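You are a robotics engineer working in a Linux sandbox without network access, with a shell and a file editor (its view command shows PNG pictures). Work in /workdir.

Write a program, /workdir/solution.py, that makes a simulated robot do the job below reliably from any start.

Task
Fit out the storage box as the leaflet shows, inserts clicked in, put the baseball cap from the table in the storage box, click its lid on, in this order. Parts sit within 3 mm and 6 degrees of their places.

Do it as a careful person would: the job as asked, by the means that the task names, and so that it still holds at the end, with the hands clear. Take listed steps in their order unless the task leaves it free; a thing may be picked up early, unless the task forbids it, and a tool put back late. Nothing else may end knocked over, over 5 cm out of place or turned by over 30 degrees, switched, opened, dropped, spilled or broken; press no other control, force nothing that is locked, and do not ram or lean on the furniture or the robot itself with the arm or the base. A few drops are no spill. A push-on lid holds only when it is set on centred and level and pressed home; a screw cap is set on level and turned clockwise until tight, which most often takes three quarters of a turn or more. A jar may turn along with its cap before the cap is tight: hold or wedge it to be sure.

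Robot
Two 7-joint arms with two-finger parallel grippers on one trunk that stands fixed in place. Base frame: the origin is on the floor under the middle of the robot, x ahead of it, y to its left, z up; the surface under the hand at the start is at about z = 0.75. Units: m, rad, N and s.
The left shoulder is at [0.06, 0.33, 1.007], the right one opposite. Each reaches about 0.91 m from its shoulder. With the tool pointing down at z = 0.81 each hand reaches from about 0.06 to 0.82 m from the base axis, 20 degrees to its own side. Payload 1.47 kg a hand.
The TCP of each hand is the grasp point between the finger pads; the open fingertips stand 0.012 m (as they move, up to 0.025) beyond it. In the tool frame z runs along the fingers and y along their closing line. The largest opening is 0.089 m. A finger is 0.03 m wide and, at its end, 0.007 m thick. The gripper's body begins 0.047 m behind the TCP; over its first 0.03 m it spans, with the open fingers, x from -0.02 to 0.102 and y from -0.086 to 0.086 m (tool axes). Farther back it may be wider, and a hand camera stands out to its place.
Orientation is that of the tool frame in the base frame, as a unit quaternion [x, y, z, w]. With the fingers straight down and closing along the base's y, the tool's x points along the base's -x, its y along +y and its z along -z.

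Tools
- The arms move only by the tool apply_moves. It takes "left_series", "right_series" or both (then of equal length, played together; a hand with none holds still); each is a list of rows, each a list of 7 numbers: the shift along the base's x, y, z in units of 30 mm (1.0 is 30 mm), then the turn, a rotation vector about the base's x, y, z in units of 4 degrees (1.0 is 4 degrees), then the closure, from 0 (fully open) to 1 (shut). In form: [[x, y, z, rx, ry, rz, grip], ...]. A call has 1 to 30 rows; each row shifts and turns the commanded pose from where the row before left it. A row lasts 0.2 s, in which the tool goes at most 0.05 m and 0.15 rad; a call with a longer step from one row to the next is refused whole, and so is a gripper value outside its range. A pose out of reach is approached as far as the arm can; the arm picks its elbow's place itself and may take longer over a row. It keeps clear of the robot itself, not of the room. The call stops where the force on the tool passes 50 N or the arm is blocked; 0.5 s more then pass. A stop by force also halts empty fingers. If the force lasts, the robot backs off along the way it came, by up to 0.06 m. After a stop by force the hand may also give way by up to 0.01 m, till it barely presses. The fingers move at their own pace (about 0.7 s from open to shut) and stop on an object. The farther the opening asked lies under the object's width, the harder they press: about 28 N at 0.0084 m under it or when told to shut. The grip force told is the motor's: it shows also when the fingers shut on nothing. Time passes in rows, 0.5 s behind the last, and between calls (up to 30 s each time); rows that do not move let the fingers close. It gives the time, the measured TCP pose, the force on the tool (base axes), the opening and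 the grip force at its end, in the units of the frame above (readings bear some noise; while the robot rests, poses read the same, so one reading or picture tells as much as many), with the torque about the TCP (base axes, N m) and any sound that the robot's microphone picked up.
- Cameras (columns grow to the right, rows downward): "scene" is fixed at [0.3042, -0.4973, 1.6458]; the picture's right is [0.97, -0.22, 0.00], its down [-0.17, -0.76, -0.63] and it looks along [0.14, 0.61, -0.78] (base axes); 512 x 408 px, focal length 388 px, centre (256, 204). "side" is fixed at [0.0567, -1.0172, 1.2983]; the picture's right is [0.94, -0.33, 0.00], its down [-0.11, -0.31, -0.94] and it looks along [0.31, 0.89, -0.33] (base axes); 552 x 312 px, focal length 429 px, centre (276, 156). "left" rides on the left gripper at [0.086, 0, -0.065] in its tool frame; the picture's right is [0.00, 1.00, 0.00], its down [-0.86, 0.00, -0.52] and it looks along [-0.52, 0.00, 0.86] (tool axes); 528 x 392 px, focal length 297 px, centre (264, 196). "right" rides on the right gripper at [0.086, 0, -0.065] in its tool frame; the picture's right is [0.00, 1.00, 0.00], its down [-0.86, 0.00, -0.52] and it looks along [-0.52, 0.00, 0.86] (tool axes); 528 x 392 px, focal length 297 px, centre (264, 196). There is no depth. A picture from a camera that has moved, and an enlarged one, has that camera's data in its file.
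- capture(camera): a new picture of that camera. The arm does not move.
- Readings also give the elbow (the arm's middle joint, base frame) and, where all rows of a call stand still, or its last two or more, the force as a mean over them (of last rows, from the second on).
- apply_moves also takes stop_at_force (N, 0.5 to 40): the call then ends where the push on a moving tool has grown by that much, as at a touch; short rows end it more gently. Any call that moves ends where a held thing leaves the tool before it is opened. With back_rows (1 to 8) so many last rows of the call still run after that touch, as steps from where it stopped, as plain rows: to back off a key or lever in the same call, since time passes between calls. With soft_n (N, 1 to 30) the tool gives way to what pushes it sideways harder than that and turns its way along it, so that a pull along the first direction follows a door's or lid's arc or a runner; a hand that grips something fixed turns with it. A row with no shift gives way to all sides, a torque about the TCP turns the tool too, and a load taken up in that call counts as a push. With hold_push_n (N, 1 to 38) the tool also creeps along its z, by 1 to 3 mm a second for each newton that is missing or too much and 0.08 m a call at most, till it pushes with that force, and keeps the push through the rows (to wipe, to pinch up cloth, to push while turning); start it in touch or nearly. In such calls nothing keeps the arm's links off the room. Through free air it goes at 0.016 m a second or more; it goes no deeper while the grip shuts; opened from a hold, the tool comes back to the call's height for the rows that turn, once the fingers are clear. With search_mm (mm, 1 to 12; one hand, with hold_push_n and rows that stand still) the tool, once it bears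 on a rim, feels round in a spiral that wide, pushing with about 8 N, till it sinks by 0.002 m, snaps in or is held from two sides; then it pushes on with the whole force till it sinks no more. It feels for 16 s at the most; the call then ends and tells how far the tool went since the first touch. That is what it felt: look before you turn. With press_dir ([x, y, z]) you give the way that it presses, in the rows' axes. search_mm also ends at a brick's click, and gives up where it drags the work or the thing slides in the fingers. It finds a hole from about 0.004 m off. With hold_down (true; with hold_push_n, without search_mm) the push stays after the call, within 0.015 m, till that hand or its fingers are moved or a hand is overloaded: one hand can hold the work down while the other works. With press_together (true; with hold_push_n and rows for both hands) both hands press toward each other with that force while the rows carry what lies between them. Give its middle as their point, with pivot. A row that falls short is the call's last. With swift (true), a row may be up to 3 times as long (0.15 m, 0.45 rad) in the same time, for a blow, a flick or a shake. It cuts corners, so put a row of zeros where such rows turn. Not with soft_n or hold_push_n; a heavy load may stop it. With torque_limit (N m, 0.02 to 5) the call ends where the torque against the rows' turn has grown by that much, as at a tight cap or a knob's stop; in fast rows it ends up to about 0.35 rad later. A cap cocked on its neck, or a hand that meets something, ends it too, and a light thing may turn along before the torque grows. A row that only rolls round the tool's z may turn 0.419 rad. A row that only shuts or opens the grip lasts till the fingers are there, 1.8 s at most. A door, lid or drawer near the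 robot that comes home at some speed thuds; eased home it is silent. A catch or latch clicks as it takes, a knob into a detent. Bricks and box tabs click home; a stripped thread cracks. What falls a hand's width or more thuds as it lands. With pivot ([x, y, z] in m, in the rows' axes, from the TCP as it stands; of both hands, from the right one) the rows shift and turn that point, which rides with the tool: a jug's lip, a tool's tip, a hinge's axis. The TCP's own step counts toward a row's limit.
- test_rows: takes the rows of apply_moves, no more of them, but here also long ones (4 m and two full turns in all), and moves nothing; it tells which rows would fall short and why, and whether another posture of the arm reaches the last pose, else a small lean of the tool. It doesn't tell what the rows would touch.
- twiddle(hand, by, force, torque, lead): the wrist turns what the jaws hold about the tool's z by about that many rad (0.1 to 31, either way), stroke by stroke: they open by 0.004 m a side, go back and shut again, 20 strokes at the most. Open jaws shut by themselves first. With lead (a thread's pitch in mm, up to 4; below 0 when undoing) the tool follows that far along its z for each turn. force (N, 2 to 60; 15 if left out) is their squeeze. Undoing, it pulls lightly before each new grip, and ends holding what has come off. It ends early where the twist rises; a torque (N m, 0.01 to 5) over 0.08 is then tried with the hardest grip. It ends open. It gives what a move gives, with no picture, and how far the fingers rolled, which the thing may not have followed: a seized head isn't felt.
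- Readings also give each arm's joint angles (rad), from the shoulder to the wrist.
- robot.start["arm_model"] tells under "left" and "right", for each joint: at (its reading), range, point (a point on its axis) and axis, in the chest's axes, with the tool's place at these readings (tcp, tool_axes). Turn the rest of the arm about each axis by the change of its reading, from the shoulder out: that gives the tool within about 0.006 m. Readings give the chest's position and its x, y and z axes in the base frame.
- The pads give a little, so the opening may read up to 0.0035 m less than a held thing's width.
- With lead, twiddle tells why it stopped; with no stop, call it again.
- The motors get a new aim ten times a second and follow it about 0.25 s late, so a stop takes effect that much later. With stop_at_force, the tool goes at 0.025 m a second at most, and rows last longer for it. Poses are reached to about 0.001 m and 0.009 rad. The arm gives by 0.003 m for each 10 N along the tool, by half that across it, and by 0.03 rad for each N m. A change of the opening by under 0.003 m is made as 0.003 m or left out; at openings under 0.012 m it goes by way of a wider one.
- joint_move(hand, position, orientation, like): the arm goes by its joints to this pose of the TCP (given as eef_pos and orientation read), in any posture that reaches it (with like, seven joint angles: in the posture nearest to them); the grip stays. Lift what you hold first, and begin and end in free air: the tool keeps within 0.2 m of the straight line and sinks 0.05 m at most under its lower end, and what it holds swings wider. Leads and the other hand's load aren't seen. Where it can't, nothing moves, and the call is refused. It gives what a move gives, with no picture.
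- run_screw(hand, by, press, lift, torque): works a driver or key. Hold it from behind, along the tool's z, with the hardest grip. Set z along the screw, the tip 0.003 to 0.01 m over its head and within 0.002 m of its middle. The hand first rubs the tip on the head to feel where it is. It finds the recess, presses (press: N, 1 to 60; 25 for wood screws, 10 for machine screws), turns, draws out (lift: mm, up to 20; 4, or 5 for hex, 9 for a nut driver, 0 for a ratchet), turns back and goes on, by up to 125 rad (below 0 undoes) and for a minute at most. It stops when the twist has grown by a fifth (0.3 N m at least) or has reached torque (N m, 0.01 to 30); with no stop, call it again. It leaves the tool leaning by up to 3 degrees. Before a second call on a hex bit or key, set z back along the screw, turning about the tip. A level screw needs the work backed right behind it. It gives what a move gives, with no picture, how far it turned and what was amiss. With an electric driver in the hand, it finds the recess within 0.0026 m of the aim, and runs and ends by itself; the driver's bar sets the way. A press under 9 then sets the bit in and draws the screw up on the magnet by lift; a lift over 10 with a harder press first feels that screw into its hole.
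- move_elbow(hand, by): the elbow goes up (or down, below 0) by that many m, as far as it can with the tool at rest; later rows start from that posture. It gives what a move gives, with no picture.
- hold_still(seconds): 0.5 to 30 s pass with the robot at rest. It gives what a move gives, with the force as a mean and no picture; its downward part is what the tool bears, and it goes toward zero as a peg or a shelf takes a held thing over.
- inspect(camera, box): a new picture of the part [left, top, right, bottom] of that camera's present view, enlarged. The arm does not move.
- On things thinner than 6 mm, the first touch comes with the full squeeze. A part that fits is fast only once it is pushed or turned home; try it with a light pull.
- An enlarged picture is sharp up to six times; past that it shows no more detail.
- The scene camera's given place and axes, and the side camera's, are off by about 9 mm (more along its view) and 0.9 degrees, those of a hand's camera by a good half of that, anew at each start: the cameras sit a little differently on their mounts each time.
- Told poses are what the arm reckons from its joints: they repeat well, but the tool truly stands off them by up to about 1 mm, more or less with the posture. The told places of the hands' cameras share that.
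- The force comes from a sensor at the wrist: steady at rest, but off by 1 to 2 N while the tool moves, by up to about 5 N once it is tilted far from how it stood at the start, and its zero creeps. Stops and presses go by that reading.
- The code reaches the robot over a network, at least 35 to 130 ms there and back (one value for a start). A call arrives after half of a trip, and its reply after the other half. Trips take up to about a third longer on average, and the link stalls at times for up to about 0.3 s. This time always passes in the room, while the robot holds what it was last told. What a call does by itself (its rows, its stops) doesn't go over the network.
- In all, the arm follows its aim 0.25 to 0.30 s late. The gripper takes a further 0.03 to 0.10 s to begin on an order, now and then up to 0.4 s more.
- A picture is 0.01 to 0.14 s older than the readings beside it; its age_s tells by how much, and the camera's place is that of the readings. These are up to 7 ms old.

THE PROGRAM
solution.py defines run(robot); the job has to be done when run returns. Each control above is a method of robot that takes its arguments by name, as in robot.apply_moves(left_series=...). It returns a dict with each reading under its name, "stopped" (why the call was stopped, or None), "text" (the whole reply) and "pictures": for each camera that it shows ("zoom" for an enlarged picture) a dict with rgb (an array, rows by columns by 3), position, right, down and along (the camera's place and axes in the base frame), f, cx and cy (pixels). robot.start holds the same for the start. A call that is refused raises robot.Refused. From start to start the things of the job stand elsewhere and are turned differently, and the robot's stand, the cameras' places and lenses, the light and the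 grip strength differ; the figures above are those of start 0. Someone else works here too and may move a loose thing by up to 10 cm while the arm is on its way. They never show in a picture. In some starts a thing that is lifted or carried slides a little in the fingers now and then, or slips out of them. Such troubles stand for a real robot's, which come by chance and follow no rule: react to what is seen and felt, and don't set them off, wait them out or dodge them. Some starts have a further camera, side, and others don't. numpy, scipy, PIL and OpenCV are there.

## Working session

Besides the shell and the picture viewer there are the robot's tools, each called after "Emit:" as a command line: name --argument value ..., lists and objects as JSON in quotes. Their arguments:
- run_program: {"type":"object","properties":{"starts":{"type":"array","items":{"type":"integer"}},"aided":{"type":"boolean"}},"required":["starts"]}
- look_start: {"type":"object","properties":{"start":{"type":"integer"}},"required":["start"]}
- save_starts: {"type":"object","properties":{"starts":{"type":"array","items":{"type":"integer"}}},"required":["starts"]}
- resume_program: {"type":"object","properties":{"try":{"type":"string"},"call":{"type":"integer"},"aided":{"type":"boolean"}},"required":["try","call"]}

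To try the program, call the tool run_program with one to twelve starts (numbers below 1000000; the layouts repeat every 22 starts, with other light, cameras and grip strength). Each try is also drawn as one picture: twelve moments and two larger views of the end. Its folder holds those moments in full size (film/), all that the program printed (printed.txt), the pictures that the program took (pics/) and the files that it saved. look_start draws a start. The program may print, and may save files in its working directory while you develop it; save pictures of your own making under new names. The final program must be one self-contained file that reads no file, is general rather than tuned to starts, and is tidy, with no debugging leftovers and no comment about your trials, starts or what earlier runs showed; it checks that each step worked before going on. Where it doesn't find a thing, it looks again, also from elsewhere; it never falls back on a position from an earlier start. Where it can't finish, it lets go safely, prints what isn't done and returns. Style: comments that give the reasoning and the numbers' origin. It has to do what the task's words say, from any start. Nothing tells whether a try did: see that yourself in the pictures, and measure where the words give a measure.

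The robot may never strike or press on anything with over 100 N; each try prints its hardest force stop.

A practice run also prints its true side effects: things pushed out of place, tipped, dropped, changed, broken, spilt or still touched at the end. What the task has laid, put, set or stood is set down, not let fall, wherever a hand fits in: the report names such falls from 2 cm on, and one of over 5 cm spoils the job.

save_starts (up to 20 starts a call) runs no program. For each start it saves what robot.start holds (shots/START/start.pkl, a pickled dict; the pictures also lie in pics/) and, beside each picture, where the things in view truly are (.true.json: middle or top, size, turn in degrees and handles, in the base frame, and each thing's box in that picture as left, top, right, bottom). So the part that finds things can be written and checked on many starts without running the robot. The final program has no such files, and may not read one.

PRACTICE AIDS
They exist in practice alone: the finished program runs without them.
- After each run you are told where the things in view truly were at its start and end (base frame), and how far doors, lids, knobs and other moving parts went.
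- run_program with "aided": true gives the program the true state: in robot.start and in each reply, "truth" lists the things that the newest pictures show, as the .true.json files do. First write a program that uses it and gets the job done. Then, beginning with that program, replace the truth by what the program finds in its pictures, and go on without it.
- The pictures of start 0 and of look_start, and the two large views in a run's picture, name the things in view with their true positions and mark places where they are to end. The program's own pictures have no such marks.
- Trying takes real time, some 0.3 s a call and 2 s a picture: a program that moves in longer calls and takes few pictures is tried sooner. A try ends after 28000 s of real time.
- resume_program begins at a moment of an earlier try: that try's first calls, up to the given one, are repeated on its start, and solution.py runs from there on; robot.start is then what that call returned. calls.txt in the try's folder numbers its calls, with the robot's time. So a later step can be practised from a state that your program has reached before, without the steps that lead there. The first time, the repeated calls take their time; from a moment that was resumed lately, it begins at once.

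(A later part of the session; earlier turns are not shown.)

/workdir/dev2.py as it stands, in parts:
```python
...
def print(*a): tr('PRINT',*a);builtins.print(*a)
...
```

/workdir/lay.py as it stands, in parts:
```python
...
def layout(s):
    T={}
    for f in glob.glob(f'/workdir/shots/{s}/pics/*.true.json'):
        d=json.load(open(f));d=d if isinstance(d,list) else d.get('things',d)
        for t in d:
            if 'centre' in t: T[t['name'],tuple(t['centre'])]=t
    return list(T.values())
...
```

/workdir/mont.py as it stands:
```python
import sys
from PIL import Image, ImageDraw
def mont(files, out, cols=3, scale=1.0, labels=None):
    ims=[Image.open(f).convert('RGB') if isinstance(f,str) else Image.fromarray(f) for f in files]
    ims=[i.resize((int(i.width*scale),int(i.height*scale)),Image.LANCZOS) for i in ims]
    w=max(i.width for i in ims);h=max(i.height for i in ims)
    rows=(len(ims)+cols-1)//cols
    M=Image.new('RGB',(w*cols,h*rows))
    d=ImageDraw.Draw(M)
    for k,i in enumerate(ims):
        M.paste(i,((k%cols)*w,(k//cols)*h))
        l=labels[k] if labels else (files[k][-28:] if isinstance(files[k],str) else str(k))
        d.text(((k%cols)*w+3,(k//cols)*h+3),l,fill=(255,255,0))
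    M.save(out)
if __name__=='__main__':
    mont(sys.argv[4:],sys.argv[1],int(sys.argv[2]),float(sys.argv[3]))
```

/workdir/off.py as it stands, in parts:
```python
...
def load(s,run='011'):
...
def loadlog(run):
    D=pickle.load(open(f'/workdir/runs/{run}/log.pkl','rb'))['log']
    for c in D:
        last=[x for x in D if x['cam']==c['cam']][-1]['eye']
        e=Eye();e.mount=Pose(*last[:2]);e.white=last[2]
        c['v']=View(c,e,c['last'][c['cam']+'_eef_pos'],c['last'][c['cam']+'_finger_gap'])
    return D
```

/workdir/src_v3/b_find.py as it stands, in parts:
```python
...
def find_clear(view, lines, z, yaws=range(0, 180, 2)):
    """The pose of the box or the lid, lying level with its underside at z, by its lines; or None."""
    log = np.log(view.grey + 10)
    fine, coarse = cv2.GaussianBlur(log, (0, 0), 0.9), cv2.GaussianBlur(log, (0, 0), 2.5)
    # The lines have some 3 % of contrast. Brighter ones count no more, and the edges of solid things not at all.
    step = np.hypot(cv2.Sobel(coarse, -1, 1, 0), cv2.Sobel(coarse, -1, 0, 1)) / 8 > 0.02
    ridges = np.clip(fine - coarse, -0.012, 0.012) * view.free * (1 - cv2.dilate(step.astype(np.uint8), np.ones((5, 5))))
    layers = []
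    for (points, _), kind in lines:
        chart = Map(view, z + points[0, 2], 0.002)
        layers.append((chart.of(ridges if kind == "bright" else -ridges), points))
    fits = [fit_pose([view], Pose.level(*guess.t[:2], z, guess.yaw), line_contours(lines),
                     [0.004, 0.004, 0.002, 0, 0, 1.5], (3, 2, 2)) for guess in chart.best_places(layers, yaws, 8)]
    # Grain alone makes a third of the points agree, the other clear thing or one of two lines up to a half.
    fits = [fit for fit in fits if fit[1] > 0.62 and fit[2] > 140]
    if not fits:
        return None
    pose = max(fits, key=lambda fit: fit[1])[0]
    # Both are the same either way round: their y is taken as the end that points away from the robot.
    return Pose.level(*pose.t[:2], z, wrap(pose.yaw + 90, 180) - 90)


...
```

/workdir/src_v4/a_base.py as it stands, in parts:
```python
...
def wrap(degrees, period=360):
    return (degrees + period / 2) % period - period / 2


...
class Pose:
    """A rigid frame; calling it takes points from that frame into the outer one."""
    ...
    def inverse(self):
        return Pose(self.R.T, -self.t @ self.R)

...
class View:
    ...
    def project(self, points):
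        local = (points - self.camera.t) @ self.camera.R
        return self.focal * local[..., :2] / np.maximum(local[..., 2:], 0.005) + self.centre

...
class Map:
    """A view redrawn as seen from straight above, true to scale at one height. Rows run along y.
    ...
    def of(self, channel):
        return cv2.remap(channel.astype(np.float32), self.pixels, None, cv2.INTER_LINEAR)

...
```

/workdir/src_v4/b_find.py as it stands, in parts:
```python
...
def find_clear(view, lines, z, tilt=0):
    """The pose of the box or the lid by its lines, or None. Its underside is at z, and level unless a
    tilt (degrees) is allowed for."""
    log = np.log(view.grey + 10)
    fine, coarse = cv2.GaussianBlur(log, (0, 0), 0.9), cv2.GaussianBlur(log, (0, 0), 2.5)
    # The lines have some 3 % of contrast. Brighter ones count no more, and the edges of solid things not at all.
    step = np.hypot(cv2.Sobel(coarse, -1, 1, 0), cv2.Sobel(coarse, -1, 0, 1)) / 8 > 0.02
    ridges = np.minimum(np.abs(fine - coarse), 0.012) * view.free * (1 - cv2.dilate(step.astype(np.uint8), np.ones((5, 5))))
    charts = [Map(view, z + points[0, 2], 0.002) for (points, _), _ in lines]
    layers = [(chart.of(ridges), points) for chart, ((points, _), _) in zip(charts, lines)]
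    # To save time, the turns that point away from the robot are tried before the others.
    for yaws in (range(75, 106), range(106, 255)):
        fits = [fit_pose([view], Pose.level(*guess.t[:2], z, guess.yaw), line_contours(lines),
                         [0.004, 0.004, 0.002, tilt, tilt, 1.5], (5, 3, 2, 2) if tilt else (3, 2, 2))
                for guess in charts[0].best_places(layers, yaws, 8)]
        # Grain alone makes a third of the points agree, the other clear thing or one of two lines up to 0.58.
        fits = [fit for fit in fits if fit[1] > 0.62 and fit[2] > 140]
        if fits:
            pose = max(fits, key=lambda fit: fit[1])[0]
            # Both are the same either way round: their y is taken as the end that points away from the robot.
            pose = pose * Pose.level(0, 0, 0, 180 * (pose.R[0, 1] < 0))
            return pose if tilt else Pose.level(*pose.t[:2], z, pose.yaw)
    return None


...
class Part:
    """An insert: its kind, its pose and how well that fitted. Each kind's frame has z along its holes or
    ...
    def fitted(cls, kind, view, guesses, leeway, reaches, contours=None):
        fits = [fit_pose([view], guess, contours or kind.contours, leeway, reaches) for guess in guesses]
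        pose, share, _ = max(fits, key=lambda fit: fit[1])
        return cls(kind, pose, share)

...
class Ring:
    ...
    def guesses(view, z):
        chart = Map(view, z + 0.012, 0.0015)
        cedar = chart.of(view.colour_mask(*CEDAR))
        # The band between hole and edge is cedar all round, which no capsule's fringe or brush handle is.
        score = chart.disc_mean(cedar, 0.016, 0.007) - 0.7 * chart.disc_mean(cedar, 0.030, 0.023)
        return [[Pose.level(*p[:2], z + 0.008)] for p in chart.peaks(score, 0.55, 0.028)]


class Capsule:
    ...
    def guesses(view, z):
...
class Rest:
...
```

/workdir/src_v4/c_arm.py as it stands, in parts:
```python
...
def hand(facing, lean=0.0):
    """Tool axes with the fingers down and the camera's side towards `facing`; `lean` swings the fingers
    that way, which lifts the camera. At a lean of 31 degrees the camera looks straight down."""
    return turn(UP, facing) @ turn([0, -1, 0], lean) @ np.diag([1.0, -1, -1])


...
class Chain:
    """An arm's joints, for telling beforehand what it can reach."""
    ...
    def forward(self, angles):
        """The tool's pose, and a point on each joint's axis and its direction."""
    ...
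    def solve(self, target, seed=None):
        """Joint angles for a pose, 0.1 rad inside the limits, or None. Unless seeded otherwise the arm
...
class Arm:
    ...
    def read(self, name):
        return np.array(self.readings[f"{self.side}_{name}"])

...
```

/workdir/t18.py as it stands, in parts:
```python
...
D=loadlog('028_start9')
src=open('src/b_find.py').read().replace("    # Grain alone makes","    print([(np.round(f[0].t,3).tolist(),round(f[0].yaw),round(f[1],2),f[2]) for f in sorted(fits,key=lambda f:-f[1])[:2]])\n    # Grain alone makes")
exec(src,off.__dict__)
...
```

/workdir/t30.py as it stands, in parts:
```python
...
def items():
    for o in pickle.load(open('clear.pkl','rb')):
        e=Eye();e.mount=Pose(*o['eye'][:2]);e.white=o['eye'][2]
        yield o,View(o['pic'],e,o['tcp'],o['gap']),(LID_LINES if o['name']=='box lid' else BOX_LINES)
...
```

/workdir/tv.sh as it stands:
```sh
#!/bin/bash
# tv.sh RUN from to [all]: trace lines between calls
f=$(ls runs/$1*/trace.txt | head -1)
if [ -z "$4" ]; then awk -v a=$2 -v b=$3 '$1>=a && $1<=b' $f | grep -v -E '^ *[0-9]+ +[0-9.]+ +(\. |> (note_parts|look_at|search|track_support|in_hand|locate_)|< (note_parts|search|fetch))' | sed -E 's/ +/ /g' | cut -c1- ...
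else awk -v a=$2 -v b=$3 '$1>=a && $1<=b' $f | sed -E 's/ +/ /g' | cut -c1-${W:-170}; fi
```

```bash
cd /workdir; python3 - <<'E'
s=open('src/b_find.py').read()
old=s[s.index("    ridges = np.minimum(np.abs(fine - coarse)"):s.index("    # To save time, the turns")]
new='''    ridges = np.clip(fine - coarse, -0.012, 0.012) * view.free * (1 - cv2.dilate(step.astype(np.uint8), np.ones((5, 5))))
    charts, layers = [Map(view, z + points[0, 2], 0.002) for (points, _), _ in lines], []
    for chart, ((points, _), kind) in zip(charts, lines):
        # A line counts by how much it stands out, so that folds and clutter, which are lines all over, don't.
        line = np.maximum(ridges if kind == "bright" else -ridges, 0)
        layers.append((chart.of(line - cv2.GaussianBlur(line, (0, 0), 6)), points))
'''
open('src/b_find.py','w').write(s.replace(old,new))
E
cat > t31.py <<'E'
from t30 import *
for o,v,lines in items():
    t=time.time();l=o['l'];p=find_clear(v,lines,o['z'],2 if o['on'] else 0)
    e=None if p is None else np.r_[(p.t-l['centre'])[:2]*1e3,wrap(p.yaw-l['yaw'],180),p.tilt]
    if o['on'] or e is None or np.abs(e).max()>3: print(o['run'],o['k'],o['name'],'on'*o['on'],l.get('tilt'),e,'%.1fs'%(time.time()-t),flush=True)
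E
(python3 t31.py > t31.out 2>&1 &) ; cat > t32.py <<'E'
from off import *
D=loadlog('040_start43');ims=[]
for k in (0,1,11,12,13,14,19):
    v=D[k]['v'];u=v.project(np.array([.359,-.224,.765]));print(k,u,len(Rest.guesses(v,.754)),[(p.t,p.share) for p in [Part.fitted(Rest, v, g, [0.004, 0.004, 0.004, 6, 6, 6], (4, 2, 2)) for g in Rest.guesses(v,.754)]])
    im=cv2.getRectSubPix(v.rgb,(130,130),tuple(map(float,np.clip(u,0,[527,391]))));ims.append(cv2.resize(im,None,fx=3,fy=3,interpolation=cv2.INTER_CUBIC))
ims.append(ims[0]*0)
cv2.imwrite('v/a.png',np.vstack([np.hstack(ims[:4]),np.hstack(ims[4:])]).clip(0,255)[...,::-1])
E
python3 t32.py; cat lay.py | head -20
```

```text
0 [165.91 240.32] 2 [(array([ 0.36, -0.22,  0.76]), np.float64(0.53125)), (array([ 0.2 , -0.43,  0.76]), np.float64(0.34375))]
1 [343.74 261.11] 3 [(array([ 0.36, -0.22,  0.76]), np.float64(0.5)), (array([ 0.23, -0.  ,  0.76]), np.float64(0.5)), (array([ 0.24, -0.01,  0.76]), np.float64(0.53125))]
11 [550.62 330.06] 0 []
12 [420.81 270.45] 1 [(array([0.23, 0.09, 0.76]), np.float64(0.625))]
13 [421.1  291.19] 0 []
14 [335.4  256.68] 2 [(array([ 0.35, -0.22,  0.76]), np.float64(0.5625)), (array([0.23, 0.  , 0.76]), np.float64(0.53125))]
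19 [164.78 238.41] 3 [(array([ 0.36, -0.22,  0.76]), np.float64(0.53125)), (array([ 0.2 , -0.43,  0.76]), np.float64(0.34375)), (array([ 0.28, -0.3 ,  0.76]), np.float64(0.375))]
import json,glob,pickle,numpy as np
def layout(s):
    T={}
    for f in glob.glob(f'/workdir/shots/{s}/pics/*.true.json'):
        d=json.load(open(f));d=d if isinstance(d,list) else d.get('things',d)
        for t in d:
            if 'centre' in t: T[t['name'],tuple(t['centre'])]=t
    return list(T.values())
def one(T,n):
    x=[t for t in T if t['name']==n];return x[0] if x else None
if __name__=='__main__':
    for s in range(22):
        T=layout(s)+(layout(s+22) if s<18 else [])
        b,l,u,c,bd=[one(T,n) for n in('storage box','box lid','crown support','baseball cap','cap storage board')]
        az=np.degrees(np.arctan2(u['centre'][1]-.33,u['centre'][0]-.06))
        print(s,'box',b['centre'][:2],b['yaw'],'lid',l and l['centre'][:2],l and l['yaw'],'sup',u['centre'][:2],u['yaw'],'roll %.0f'%((u['yaw']+90-az+180)%360-180),'cap',c['centre'][:2],'board',bd['centre'][:2],bd['yaw'])
    st=pickle.load(open('shots/0/start.pkl','rb'));m=st['arm_model']['left']
    print(np.round(m['range'],2).tolist());print(np.round(m['point'],3).tolist())[ WARN:0@3.783] global loadsave.cpp:1063 imwrite_ Unsupported depth image for selected encoder is fallbacked to CV_8U.
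```

View /workdir/v/a.png

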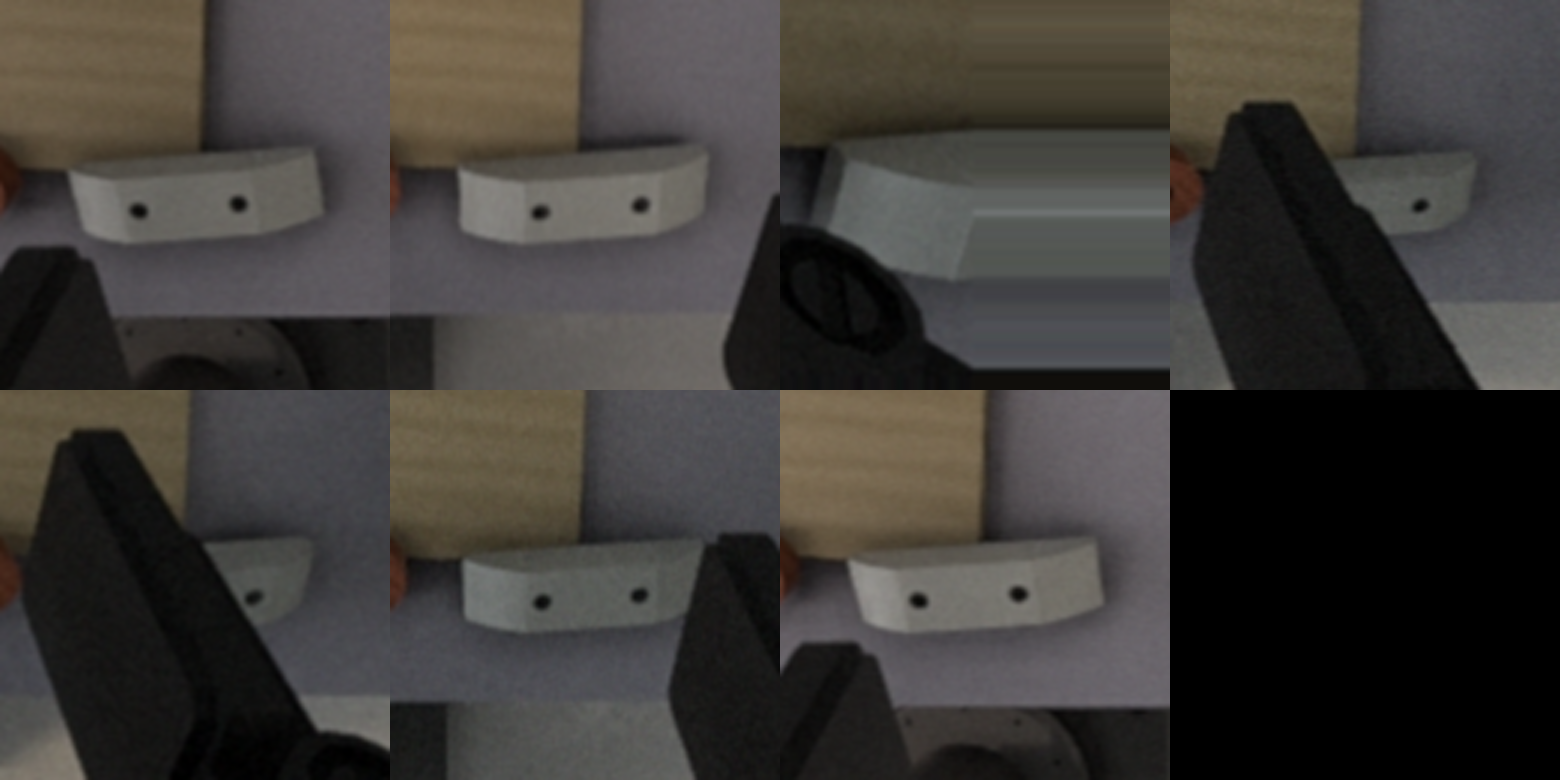

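```bash
cd /workdir; python3 - <<'E'
from lay import *
for s in range(22):
    T=layout(s)+(layout(s+22) if s<18 else [])
    print(s,[(t['name'][:5],t['tilt'],t['centre'][2]) for t in T if t['name'] in('brim rest','cedar ring','drying capsule','crown support') and t.get('tilt') not in (0,90)], {t['tilt'] for t in T if t['name']=='drying capsule'})
E
for r in runs/040_* runs/037_* runs/036_* runs/025_*; do echo "== $r"; grep -v -E '^(check|cap|lid )' $r/printed.txt | cut -c1-110 | head -14; done
```

```text
0 [] {90}
1 [] {90}
2 [] {90}
3 [('brim ', 11, 0.768), ('brim ', 11, 0.768)] {90}
4 [('brim ', 10, 0.768), ('brim ', 10, 0.768)] {90}
5 [] {90}
6 [('brim ', 15, 0.765), ('brim ', 15, 0.765)] {90}
7 [('crown', 3, 0.78), ('crown', 3, 0.78)] {90}
8 [] {90}
9 [('cedar', 17, 0.763), ('cedar', 17, 0.763)] {90}
10 [('cedar', 22, 0.764), ('cedar', 22, 0.764)] {90}
11 [] {90}
12 [] {90}
13 [] {90}
14 [('brim ', 11, 0.768), ('brim ', 11, 0.768)] {0, 90}
15 [] {90}
16 [('crown', 3, 0.78), ('brim ', 9, 0.766), ('crown', 3, 0.78), ('brim ', 9, 0.766)] {90}
17 [] {90}
18 [('crown', 3, 0.778), ('cedar', 22, 0.764), ('cedar', 20, 0.764)] {90}
19 [] {90}
20 [] {0, 90}
21 [('brim ', 22, 0.765), ('cedar', 21, 0.764)] {0, 90}
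== runs/040_start24
fitting a drying capsule: the drying capsule is no longer where it was
fitting a drying capsule: the drying capsule doesn't click in this way up
The box is fitted out, the cap is in it and the lid is clicked on.
== runs/040_start26
fitting a brim rest: the brim rest doesn't go into its seat
fitting a cedar ring: the cedar ring is no longer where it was
fitting a drying capsule: the drying capsule doesn't go into its seat
fitting a drying capsule: the drying capsule doesn't go into its seat
fitting a drying capsule: the drying capsule doesn't click in this way up
The box is fitted out, the cap is in it and the lid is clicked on.
== runs/040_start28
fitting a drying capsule: the drying capsule doesn't click in this way up
The box is fitted out, the cap is in it and the lid is clicked on.
== runs/040_start30
fitting a drying capsule: the drying capsule doesn't click in this way up
fitting a drying capsule: the drying capsule doesn't click in this way up
The box is fitted out, the cap is in it and the lid is clicked on.
== runs/040_start31
fitting a drying capsule: the left hand stopped 19 mm short (out of reach)
fitting a drying capsule: the left hand stopped 18 mm short (out of reach)
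fitting a drying capsule: the left hand stopped 18 mm short (out of reach)
fitting a drying capsule: the drying capsule is no longer where it was
fitting a drying capsule: the left hand stopped 18 mm short (stopped in row 9 (left hand): the arm was blocked
fitting a drying capsule: the left hand stopped 13 mm short (stopped in row 10 (left hand): the arm was blocke
fitting a drying capsule: the left hand stopped 13 mm short (stopped in row 11 (left hand): the arm was blocke
fitting a drying capsule: the support is no longer where it was
fitting a drying capsule: the support is no longer where it was
fitting a drying capsule: the support is no longer where it was
Not done: fitting a drying capsule; fitting a drying capsule; checking the inserts; centring the crown support
== runs/040_start32
fitting a drying capsule: the drying capsule doesn't click in this way up
clicking the lid on: the lid is nowhere to be seen
clicking the lid on: the lid is nowhere to be seen
clicking the lid on: the lid is nowhere to be seen
Not done: clicking the lid on
== runs/040_start34
fitting a drying capsule: the right hand stopped 5 mm short (out of reach)
fitting a drying capsule, letting go: what the right hand held has slipped out
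fitting a drying capsule: what the right hand held has slipped out
The box is fitted out, the cap is in it and the lid is clicked on.
== runs/040_start36
fitting a drying capsule: the drying capsule doesn't click in this way up
clicking the lid on: the lid is nowhere to be seen
clicking the lid on: the lid is nowhere to be seen
The box is fitted out, the cap is in it and the lid is clicked on.
== runs/040_start38
fitting a drying capsule: the drying capsule is no longer where it was
fitting a drying capsule: the drying capsule doesn't click in this way up
clicking the lid on: the lid is nowhere to be seen
The box is fitted out, the cap is in it and the lid is clicked on.
== runs/040_start40
fitting a drying capsule: the drying capsule doesn't click in this way up
putting in the cap: the cap is no longer where it was
The box is fitted out, the cap is in it and the lid is clicked on.
== runs/040_start42
The box is fitted out, the cap is in it and the lid is clicked on.
== runs/040_start43
fitting a brim rest: the brim rest is nowhere to be seen
fitting a brim rest: the brim rest is nowhere to be seen
fitting a brim rest: the brim rest is nowhere to be seen
Not done: fitting a brim rest; fitting a cedar ring; fitting a cedar ring; fitting a drying capsule; fitting a
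== runs/037_start0
fitting a brim rest: what the left hand held has slipped out
fitting a brim rest: what the left hand held has slipped out
fitting a drying capsule: what the left hand held has slipped out
putting in the cap: the fingers caught no cloth
clicking the lid on: the lid is not seen on the box
clicking the lid on: the lid is not seen on the box
clicking the lid on: the lid is not seen on the box
clicking the lid on: the lid doesn't lie down on the rim
clicking the lid on: the lid doesn't click
clicking the lid on: the lid doesn't click
clicking the lid on: the lid doesn't click
Not done: clicking the lid on
== runs/037_start1
fitting a drying capsule: the drying capsule doesn't click in this way up
The box is fitted out, the cap is in it and the lid is clicked on.
== runs/037_start2
fitting a brim rest: the left hand stopped 17 mm short (out of reach)
fitting a brim rest: the left hand stopped 62 mm short (out of reach)
fitting a brim rest: the left hand stopped 40 mm short (out of reach)
fitting a brim rest: the left hand stopped 40 mm short (out of reach)
fitting a brim rest: the left hand stopped 40 mm short (out of reach)
fitting a brim rest: the left hand stopped 40 mm short (out of reach)
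fitting a brim rest: the left hand stopped 40 mm short (out of reach)
Not done: fitting a brim rest; fitting a cedar ring; fitting a cedar ring; fitting a drying capsule; fitting a
== runs/037_start3
fitting a brim rest: what the left hand held has slipped out
fitting a drying capsule: what the left hand held has slipped out
fitting a drying capsule: what the left hand held has slipped out
The box is fitted out, the cap is in it and the lid is clicked on.
== runs/036_start9
lid: what the left hand held has slipped out
move [0.3232 0.5434 1.0089] 0.0888 [0.364, 0.544, 0.758] -83.0 0 [0.75, 0.765] [0.451, 0.307, 0.8] -90.0
open_to [0.3232 0.5435 1.0089] 0.0595 [0.364, 0.544, 0.758] -83.0 0 [0.75, 0.765] [0.451, 0.307, 0.8] -90.0
move [0.3679 0.517  0.8185] 0.0595 [0.364, 0.544, 0.758] -83.0 0 [0.75, 0.765] [0.451, 0.307, 0.8] -90.0
move [0.3683 0.517  0.8028] 0.0595 [0.364, 0.544, 0.758] -83.0 0 [0.75, 0.765] [0.451, 0.307, 0.8] -90.0
shift [0.3684 0.5175 0.7899] 0.0595 [0.364, 0.545, 0.758] -83.0 0 [0.75, 0.765] [0.451, 0.307, 0.8] -90.0
shift [0.3685 0.5176 0.7896] 0.06 [0.364, 0.545, 0.758] -83.0 0 [0.75, 0.765] [0.451, 0.307, 0.8] -90.0
shift [0.3685 0.5176 0.7899] 0.0595 [0.364, 0.545, 0.758] -83.0 0 [0.75, 0.765] [0.451, 0.307, 0.8] -90.0
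shift [0.3685 0.5178 0.7896] 0.06 [0.364, 0.545, 0.758] -83.0 0 [0.75, 0.765] [0.451, 0.307, 0.8] -90.0
move [ 0.5787 -0.2507  1.049 ] 0.0888 [0.365, 0.661, 0.755] -83.0 6 [0.732, 0.778] [0.451, 0.307, 0.8] -90.0
move [ 0.3115 -0.4338  1.0486] 0.0888 [0.365, 0.661, 0.755] -83.0 6 [0.732, 0.778] [0.451, 0.307, 0.8] -90.0
lid: the lid is nowhere to be seen
open_to [ 0.3123 -0.4334  1.0485] 0.0888 [0.365, 0.661, 0.755] -83.0 6 [0.732, 0.778] [0.451, 0.307, 0.8] -90.
open_to [ 0.3122 -0.4334  1.0486] 0.0888 [0.365, 0.661, 0.755] -83.0 6 [0.732, 0.778] [0.451, 0.307, 0.8] -90.
== runs/025_start1
centre [-0.0016  0.001   0.    ] 0.7129629629629629 0.5333097922833332
fitting a drying capsule: what the right hand held has slipped out
fitting a drying capsule: what the right hand held has slipped out
fitting a drying capsule: neither hand can get at the drying capsule
fitting a drying capsule: neither hand can get at the drying capsule
fitting a drying capsule: neither hand can get at the drying capsule
Not done: fitting a drying capsule; checking the inserts; putting in the cap; laying on the lid; clicking the 
== runs/025_start2
centre [-0.0028  0.001   0.    ] 0.43333333333333335 -0.9343727829749326
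fitting a cedar ring: the cedar ring is no longer where it was
fitting a cedar ring: what the left hand held has slipped out
fitting a cedar ring: the cedar ring is not seen in the hand
fitting a cedar ring: the cedar ring is not seen in the hand
fitting a drying capsule: the drying capsule doesn't go into its seat
fitting a drying capsule: the drying capsule is not seen in the hand
fitting a drying capsule: the drying capsule is not seen in the hand
Not done: fitting a drying capsule; checking the inserts; putting in the cap; laying on the lid; clicking the 
== runs/025_start5
centre [0.0025 0.0008 0.    ] 0.7659574468085106 0.33857429775342496
fitting a cedar ring: the cedar ring is no longer where it was
fitting a drying capsule: the drying capsule doesn't go into its seat
fitting a drying capsule: the drying capsule is not seen in the hand
fitting a drying capsule: the left hand stopped 3 mm short (out of reach)
Not done: fitting a drying capsule; checking the inserts; putting in the cap; laying on the lid; clicking the 
== runs/025_start9
laying in the crown support: the support doesn't go down to the box's floor
centre [-0.0009  0.0008 -0.    ] 0.6 -0.2590224126037697
fitting a cedar ring: what the left hand held has slipped out
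fitting a cedar ring: neither hand can get at the cedar ring
fitting a cedar ring: neither hand can get at the cedar ring
Not done: fitting a cedar ring; fitting a drying capsule; fitting a drying capsule; checking the inserts; putt
```

```bash
cd /workdir; grep -n "PRINT\|====" runs/040_start31/trace.txt | cut -c1-150 | head -12; n=$(grep "PRINT" runs/040_start31/trace.txt | head -1 | awk '{print $1}'); W=260 ./tv.sh 040_start31 $((n-16)) $((n+1)) all; cat t31.out
```

```text
1:   0    0.0 ==== step 0 looking over the table
49:  22   36.6 ==== step 1 laying in the crown support
115:  56   92.5 ==== step 2 fitting a brim rest
201: 105  165.7 ==== step 3 fitting a cedar ring
275: 144  222.7 ==== step 4 fitting a cedar ring
400: 215  327.7 ==== step 5 fitting a drying capsule
437: 235  366.2 PRINT fitting a drying capsule: the left hand stopped 19 mm short (out of reach)
494: 269  429.2 PRINT fitting a drying capsule: the left hand stopped 18 mm short (out of reach)
552: 305  497.5 PRINT fitting a drying capsule: the left hand stopped 18 mm short (out of reach)
597: 330  543.4 PRINT fitting a drying capsule: the drying capsule is no longer where it was
642: 353  582.4 PRINT fitting a drying capsule: the left hand stopped 18 mm short (stopped in row 9 (left hand): the arm was blocked (hand on somethin
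693: 382  631.0 PRINT fitting a drying capsule: the left hand stopped 13 mm short (stopped in row 10 (left hand): the arm was blocked (hand on somethi
 219 335.3 . l apply 1 [ 0.3262 -0.1647 0.9003] F [-0.1 -0.1 0.3] g 0.0363 0.1 
 219 335.3 > reach_down left P([ 0.3321 -0.1932 0.8377] yaw 156.2 tilt 155.0) .
 220 336.5 . l apply 3 [ 0.326 -0.1644 0.9598] F [-0.3 0.1 0. ] g 0.0363 0.1 
 220 336.5 > repose P([ 0.3321 -0.1932 0.96 ] yaw 156.2 tilt 155.0)
 221 339.7 . l joint 0 [ 0.3324 -0.1934 0.9606] F [-0.3 -0.1 0.6] g 0.0363 0.0 
 222 342.7 . l apply 12 [ 0.3321 -0.1932 0.837 ] F [-0.4 -0.4 0.5] g 0.0363 0.2 
 223 342.7 PIC 26 left ar ring [0.465, 0.3, 0.763] y-2.0 t0
 224 344.3 . l apply 3 [ 0.3337 -0.1939 0.8229] F [0.2 0.3 0.4] g 0.0363 0.0 
 225 346.9 . l apply 10 [ 0.3333 -0.1928 0.7879] F [0. 0. 0.6] g 0.0363 0.0 
 226 347.9 . l apply 1 [ 0.3333 -0.1929 0.7881] F [0. 0.2 0.7] g 0.0199 23.2 
 227 349.6 . l apply 5 [ 0.3334 -0.1924 0.8178] F [-0.5 0.1 0. ] g 0.0199 23.2 
 227 349.6 < pick P([-0.004 0. 0.0236] yaw 0.0 tilt 115.0)
 227 349.6 > set_down left Capsule P([-0.004 0. 0.0236] yaw 0.0 tilt 115.0) P([0.392 0.0136 0.7866] yaw -43.6 tilt 115.0) 0.0360 .
 227 349.6 > carry left Capsule P([-0.004 0. 0.0236] yaw 0.0 tilt 115.0) P([0.392 0.0136 0.8166] yaw -43.6 tilt 115.0) .
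 229 357.1 . l apply 30 [ 0.3839 -0.0101 0.8174] F [-0.7 -0.1 -0.2] g 0.0199 23.0 
 230 360.4 . l apply 5 [0.3907 0.015 0.8516] F [-1.3 0.1 -0.1] g 0.0199 23.2 
 231 361.4 . l apply 2 [0.3924 0.0133 0.8526] F [-0.5 -0.2 -0.1] g 0.0199 23.4 
 232 363.7 . l apply 12 [0.3921 0.0131 0.8179] F [-0.9 -0.2 -0.3] g 0.0199 23.5 ["left hand out of reach, approached as far as the arm can: row 8 (row 8: the arm would meet the robot's body; short by 0.005 m and 0.0 rad)"]
 233 364.5 . l apply 5 [0.3925 0.0134 0.8174] F [-1.1 -0.1 -0.3] g 0.0199 23.4 ["left hand out of reach, approached as far as the arm can: row 1 (row 1: the arm would meet the robot's body; short by 0.004 m and 0.0 rad)"]
 234 365.4 . l apply 5 [0.3925 0.0133 0.8174] F [-1. 0. -0.1] g 0.0199 23.8 ["left hand out of reach, approached as far as the arm can: row 1 (row 1: the arm would meet the robot's body; short by 0.005 m and 0.0 rad)"]
 235 366.2 . l apply 5 [0.3925 0.0133 0.8174] F [-1.1 0.1 -0.1] g 0.0199 23.2 ["left hand out of reach, approached as far as the arm can: row 1 (row 1: the arm would meet the robot's body; short by 0.005 m and 0.0 rad)"]
 235 366.2 PRINT fitting a drying capsule: the left hand stopped 19 mm short (out of reach)
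 235 366.2 > recover
 235 366.2 > set_down left Capsule P([-0.004 0. 0.0236] yaw 0.0 tilt 115.0) P([ 0.3333 -0.1934 0.7877] yaw 156.3 tilt 155.0) 0.0360 .
 235 366.2 > carry left Capsule P([-0.004 0. 0.0236] yaw 0.0 tilt 115.0) P([ 0.3333 -0.1934 0.8177] yaw 156.3 tilt 155.0) .
028_start9 26 box lid  5 [ 1.36 -3.16 -0.41  0.  ] 0.8s
028_start9 28 box lid  5 [ 1.44 -3.87 -0.24  0.  ] 1.0s
035_start9 5 box lid on 5 [ 0.37 -0.15 -0.21  5.24] 1.0s
035_start9 6 box lid on 4 [-0.28 -0.   -0.31  3.94] 1.0s
037_start0 56 box lid on 3 [-0.32  2.19  0.22  2.19] 1.1s
037_start0 57 box lid on 2 [0.13 1.73 0.16 2.56] 1.5s
037_start0 64 box lid on 1 [0.33 1.82 0.11 1.44] 1.2s
037_start1 61 box lid on 0 [-0.02 -0.03  0.26  0.06] 1.0s
```

```bash
cd /workdir; W=330 ./tv.sh 040_start31 236 250 | head -20; echo; W=330 ./tv.sh 040_start31 300 355 all | grep -v "^ *[0-9]* [0-9.]* [<>] \(note_parts\|look_at\|search\)" | tail -62 | cut -c1-280
```

```text
 237 368.6 > repose P([ 0.3333 -0.1934 0.96 ] yaw 156.3 tilt 155.0)
 241 378.7 > touch 0.0240
 244 383.6 < touch True
 244 383.6 > release left 0.0360
 249 391.3 > insert Capsule [0 -0.0360]
 249 391.3 > fetch Capsule
 249 391.3 > seek Capsule
 249 391.3 > repose P([ 0.3144 -0.1581 0.96 ] yaw -62.5 tilt 148.8)

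 320 524.5 . l apply 1 [ 0.3324 -0.1961 0.8324] F [ 0. 0. -0.1] g 0.0417 0.0 
 321 526.5 . l apply 7 [ 0.3324 -0.1956 0.9597] F [-0.2 -0.1 -0.1] g 0.0417 0.0 
 322 527.7 . l apply 1 [ 0.3325 -0.1957 0.9595] F [-0.3 -0.2 -0.1] g 0.0889 0.0 
 322 527.7 > insert Capsule [0 -0.0360]
 322 527.7 > fetch Capsule
 322 527.7 > seek Capsule
 322 527.7 > repose P([ 0.3137 -0.1604 0.96 ] yaw -62.6 tilt 148.8)
 323 531.6 . l joint 0 [ 0.3133 -0.1609 0.9596] F [0. 0.2 0.1] g 0.0889 0.1 
 324 533.4 . l apply 6 [ 0.3145 -0.1599 0.9003] F [-0.1 -0.1 0.4] g 0.0889 0.2 
 325 533.4 PIC 31 left capsule [0.344, -0.204, 0.768] y-113.0 t90
 325 533.4 < seek CapsuleP([ 0.3441 -0.2039 0.7639] yaw -1.5 tilt 87.1)1.00
 325 533.4 > set_aside CapsuleP([ 0.3441 -0.2039 0.7639] yaw -1.5 tilt 87.1)1.00 .
 325 533.4 > pick left CapsuleP([ 0.3441 -0.2039 0.7639] yaw -1.5 tilt 87.1)1.00 Grip(lean -25 face 0 open 0.036 seats False) .
 326 535.8 . l apply 1 [ 0.314 -0.1602 0.9004] F [-0.8 -0.2 0.2] g 0.0359 0.1 
 326 535.8 > reach_down left P([ 0.3317 -0.1985 0.8377] yaw 156.4 tilt 155.0) .
 327 537.1 . l apply 3 [ 0.3142 -0.1603 0.9604] F [-0.6 0. 0.1] g 0.0359 0.1 
 327 537.1 > repose P([ 0.3317 -0.1985 0.96 ] yaw 156.4 tilt 155.0)
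 328 540.2 . l joint 0 [ 0.3311 -0.1984 0.9595] F [-0.9 0. -0.1] g 0.0359 0.0 
 329 543.4 . l apply 12 [ 0.3323 -0.1985 0.837 ] F [-0.2 -0.1 0.3] g 0.0359 0.0 
 330 543.4 PIC 32 left capsule [0.302, -0.159, 0.768] y-126.0 t90
 330 543.4 PRINT fitting a drying capsule: the drying capsule is no longer where it was
 330 543.4 > recover
 331 544.5 . l apply 1 [ 0.3322 -0.1984 0.8371] F [-0.3 -0.1 0.4] g 0.0421 0.0 
 332 546.6 . l apply 7 [ 0.3323 -0.1989 0.961 ] F [-0.4 -0.1 0.3] g 0.0421 0.1 
 333 547.8 . l apply 1 [ 0.3322 -0.1991 0.9609] F [-0.4 -0.1 0.4] g 0.0889 0.1 
 333 547.8 > insert Capsule [0 -0.0360]
 333 547.8 > fetch Capsule
 333 547.8 > seek Capsule
 333 547.8 > repose P([ 0.3138 -0.1627 0.96 ] yaw -62.7 tilt 148.8)
 334 551.0 . l joint 0 [ 0.3138 -0.1627 0.9601] F [-0.3 0.1 0.3] g 0.0889 0.1 
 335 553.1 . l apply 7 [ 0.3133 -0.1626 0.8995] F [-0.7 0.3 0.1] g 0.0889 0.0 
 336 553.1 PIC 33 left capsule [0.408, -0.243, 0.768] y54.0 t90
 337 554.9 . l apply 4 [ 0.3135 -0.163 0.9602] F [-0.5 0.1 0. ] g 0.0889 0.1 
 337 554.9 > repose P([ 0.2822 -0.1215 0.96 ] yaw -63.8 tilt 148.8)
 338 556.0 . l joint 0 [ 0.2818 -0.1216 0.96 ] F [-0.2 -0.3 0.3] g 0.0889 0.0 
 339 558.0 . l apply 7 [ 0.282 -0.1212 0.8996] F [-0.3 0.2 0.1] g 0.0889 0.2 
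 340 558.0 PIC 34 left 
 340 558.0 < seek CapsuleP([ 0.3006 -0.1585 0.7665] yaw -165.8 tilt 90.5)1.00
 340 558.0 > set_aside CapsuleP([ 0.3006 -0.1585 0.7665] yaw -165.8 tilt 90.5)1.00 .
 340 558.0 > pick left CapsuleP([ 0.3006 -0.1585 0.7665] yaw -165.8 tilt 90.5)1.00 Grip(lean -25 face 180 open 0.036 seats False) .
 341 560.4 . l apply 1 [ 0.282 -0.1213 0.8999] F [-0.4 0. 0.1] g 0.0355 0.1 
 341 560.4 > reach_down left P([ 0.3117 -0.1664 0.8377] yaw -35.5 tilt 155.0) .
 342 561.9 . l apply 4 [ 0.2822 -0.1218 0.9596] F [-0.5 0. -0.2] g 0.0355 0.2 
 342 561.9 > repose P([ 0.3117 -0.1664 0.96 ] yaw -35.5 tilt 155.0)
 343 564.4 . l joint 0 [ 0.3114 -0.1668 0.9604] F [ 0.3 -0.2 0.4] g 0.0355 0.1 
 344 567.4 . l apply 12 [ 0.311 -0.1666 0.8363] F [0.3 0.1 0.4] g 0.0355 0.0 
 345 567.4 PIC 35 left 
 346 568.8 . l apply 3 [ 0.3122 -0.1664 0.823 ] F [0.1 0. 0.8] g 0.0355 0.2 
 347 571.4 . l apply 10 [ 0.3123 -0.1665 0.788 ] F [ 0.2 -0.4 0.7] g 0.0355 0.0 
 348 572.6 . l apply 1 [ 0.3123 -0.1665 0.788 ] F [ 0.2 -0.3 0.8] g 0.0195 26.8 
 349 574.3 . l apply 5 [ 0.3123 -0.1672 0.8185] F [ 0.2 -0.4 0.2] g 0.0195 27.1 
 349 574.3 < pick P([-0.004 0. 0.0236] yaw 0.0 tilt 65.0)
 349 574.3 > set_down left Capsule P([-0.004 0. 0.0236] yaw 0.0 tilt 65.0) P([0.392 0.0136 0.7866] yaw -43.6 tilt 115.0) 0.0360 .
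 349 574.3 > carry left Capsule P([-0.004 0. 0.0236] yaw 0.0 tilt 65.0) P([0.392 0.0136 0.8166] yaw -43.6 tilt 115.0) .
 351 578.9 . l apply 15 [0.3931 0.0142 0.8519] F [-1. 0.1 0.1] g 0.0195 26.7 
 352 579.9 . l apply 2 [0.3922 0.014 0.8521] F [-0.7 -0.1 0. ] g 0.0195 26.4 
 353 582.4 . l apply 12 [0.3918 0.014 0.8164] F [-0.8 -0.1 0.3] g 0.0195 26.5 stopped in row 9 (left hand): the arm was blocked (hand on something outside); the commanded pose is now the m ['the left wrist leant on something, up to 14 N', 'stops so far: 1']
 353 582.4 PRINT fitting a drying capsule: the left hand stopped 18 mm short (stopped in row 9 (left hand): the arm was blocked (hand on something outside); the commanded pose is now the measured one)
 353 582.4 > recover
 353 582.4 > set_down left Capsule P([-0.004 0. 0.0236] yaw 0.0 tilt 65.0) P([ 0.312 -0.1664 0.7877] yaw -36.1 tilt 155.0) 0.0360 .
 353 582.4 > carry left Capsule P([-0.004 0. 0.0236] yaw 0.0 tilt 65.0) P([ 0.312 -0.1664 0.8177] yaw -36.1 tilt 155.0) .
 355 586.7 . l apply 17 [ 0.3121 -0.1666 0.8173] F [ 0.1 -0.1 0.3] g 0.0195 26.4 ['stops so far: 1']
```

View /workdir/start0/pics/000_side.png

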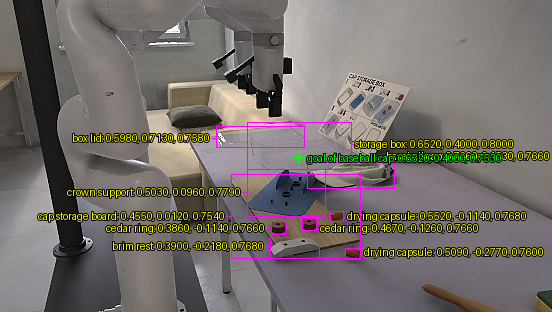

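```bash
cd /workdir; cat t14.py; cat t31.out | tail -30; cat > t33.py <<'E'
from off import *
np.set_printoptions(precision=3)
st=pickle.load(open('shots/31/start.pkl','rb'));ch=Chain(st,'left')
print(st['chest position']);print(ch.limits)
for z in(.8174,.7866):
    P=Pose(hand(-43.6,65),(.392,.0136,z));a=ch.solve(P);print(a);p,pts,ax=ch.forward(a);print(pts);print(P.inverse()(pts[3:]))
E
python3 t33.py
```

```text
import glob,pickle,time,sys
for f in sorted(glob.glob('/workdir/src/[abcd]_*.py')): exec(compile(open(f).read(),f,'exec'))
from lay import *
np.set_printoptions(precision=3,suppress=True,linewidth=170)
class Rb: start=pickle.load(open('shots/0/start.pkl','rb'))
rd=dict(Rb.start,stopped=None);L,R=Arm(Rb,'left',rd),Arm(Rb,'right',rd)
K={k.name:k for k in(Rest,Ring,Capsule)}
def world(s):
    T=layout(s);b,l,u,c,bd=[one(T,n) for n in('storage box','box lid','crown support','baseball cap','cap storage board')]
    board=Pose.level(*bd['centre'][:2],TABLE,bd['yaw']);box=Pose.level(*b['centre'][:2],TABLE,b['yaw'])
    cap=Cap(np.array(c['corners']),np.array(c['centre']),0)
    sup=Part(Support,Pose.level(*u['centre'][:2],u['centre'][2]-.021,u['yaw']))
    parts=[]
    for t in T:
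        if t['name'] in K:
            k=K[t['name']];Rr=turn(UP,t['yaw'])
            if k is Capsule and 45<t['tilt']<135: Rr=Rr@turn([1,0,0],90)
            elif min(t['tilt'],180-t['tilt'])>2: Rr=Rr@turn([1,0,0],t['tilt'])
            parts.append(Part(k,Pose(Rr,t['centre'])))
    return board,box,cap,sup,parts,l
if __name__=='__main__':
  for s in map(int,sys.argv[1:]) if sys.argv[1:] else range(22):
    board,box,cap,sup,parts,l=world(s);out=[];t0=time.time()
    for kind in(Support,Rest,Ring,Ring,Capsule,Capsule):
        c=[p for p in parts if p.kind is kind]
        if kind is not Support and not c: out.append('none');continue
        part=sup if kind is Support else max(c,key=lambda p:p.pose.t[1])
        if part in parts: parts.remove(part)
        g=chart_ground(board,box,cap,parts,None);o=kind.__name__[:3]+':'
        for _ in range(3):
            grip=next(free_grips(L,part,g,True),None)
            if grip: o+='L%.0f'%L.roll(g.stance(part)*grip.tool);break
            done=False
            for arm in (L,R) if part.pose.t[1]>-.05 else (R,L):
                for k,grip in zip(range(4),free_grips(arm,part,g,False)):
                    spot=free_spot(arm,L,kind,grip.held,grip.put_lean,g,board.t[0]-.06)
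                    if spot: done=True;break
                if done: break
            if not done: o+='FAIL';break
            P=spot*grip.held;part=Part(kind,P);o+='%s(%.2f,%.2f)%s>'%(arm.side[0],*P.t[:2],'lying' if part.lying else '')
        out.append(o)
    edge=round((l['centre'][1]+.085)/.05)*.05;lid=Pose.level(*l['centre'][:2],TABLE,l['yaw'])
    try:
        pl,gr=plan_lid(L,lid,box,edge);out.append('lid %s a%.0f'%((pl.t-lid.t)[:2],90-bearing(gr.R[:,2])))
    except Trouble: out.append('lid FAIL')
    print(s,' '.join(out),'%.0fs'%(time.time()-t0),flush=True)
028_start9 26 box lid  5 [ 1.36 -3.16 -0.41  0.  ] 0.8s
028_start9 28 box lid  5 [ 1.44 -3.87 -0.24  0.  ] 1.0s
035_start9 5 box lid on 5 [ 0.37 -0.15 -0.21  5.24] 1.0s
035_start9 6 box lid on 4 [-0.28 -0.   -0.31  3.94] 1.0s
037_start0 56 box lid on 3 [-0.32  2.19  0.22  2.19] 1.1s
037_start0 57 box lid on 2 [0.13 1.73 0.16 2.56] 1.5s
037_start0 64 box lid on 1 [0.33 1.82 0.11 1.44] 1.2s
037_start1 61 box lid on 0 [-0.02 -0.03  0.26  0.06] 1.0s
037_start3 59 box lid on 0 [1.09 0.68 0.03 0.13] 1.0s
039_start0 4 box lid on 2 [0.02 1.13 0.03 2.03] 1.0s
039_start0 6 box lid on 0 [-0.81  1.67  0.07  0.28] 1.0s
040_start24 61 box lid on 2 [ 0.82  0.79 -0.37  1.91] 1.3s
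040_start24 62 box lid on 0 [-0.18  0.22 -0.41  0.47] 1.3s
040_start26 77 box lid on 2 [-0.16  1.03  0.1   1.83] 1.1s
040_start26 78 box lid on 0 [0.08 0.75 0.42 0.36] 1.3s
040_start28 56 box lid on 2 [ 0.19  0.63 -0.08  1.88] 1.2s
040_start28 57 box lid on 0 [-0.7   0.32 -0.09  0.43] 1.3s
[0.0, -0.0, 1.007]
[[-3.054  3.054]
 [-2.025  2.059]
 [-3.054  3.054]
 [-0.052  3.159]
 [-3.054  3.054]
 [-1.658  3.107]
 [-3.054  3.054]]
[ 0.759  0.671  0.002  2.751  0.    -1.416 -0.001]
[[0.06  0.33  1.007]
 [0.06  0.33  1.007]
 [0.192 0.205 1.236]
 [0.222 0.176 1.204]
 [0.207 0.19  0.853]
 [0.207 0.19  0.853]
 [0.294 0.107 0.881]]
[[ 0.251 -0.    -0.376]
 [-0.076  0.    -0.247]
 [-0.076  0.    -0.247]
 [ 0.    -0.    -0.15 ]]
[ 0.76   0.814  0.002  2.684  0.    -1.491 -0.001]
[[0.06  0.33  1.007]
 [0.06  0.33  1.007]
 [0.215 0.183 1.208]
 [0.241 0.158 1.17 ]
 [0.206 0.191 0.822]
 [0.206 0.191 0.822]
 [0.293 0.108 0.85 ]]
[[ 0.259 -0.    -0.352]
 [-0.076  0.    -0.247]
 [-0.076  0.    -0.247]
 [-0.    -0.    -0.15 ]]
```

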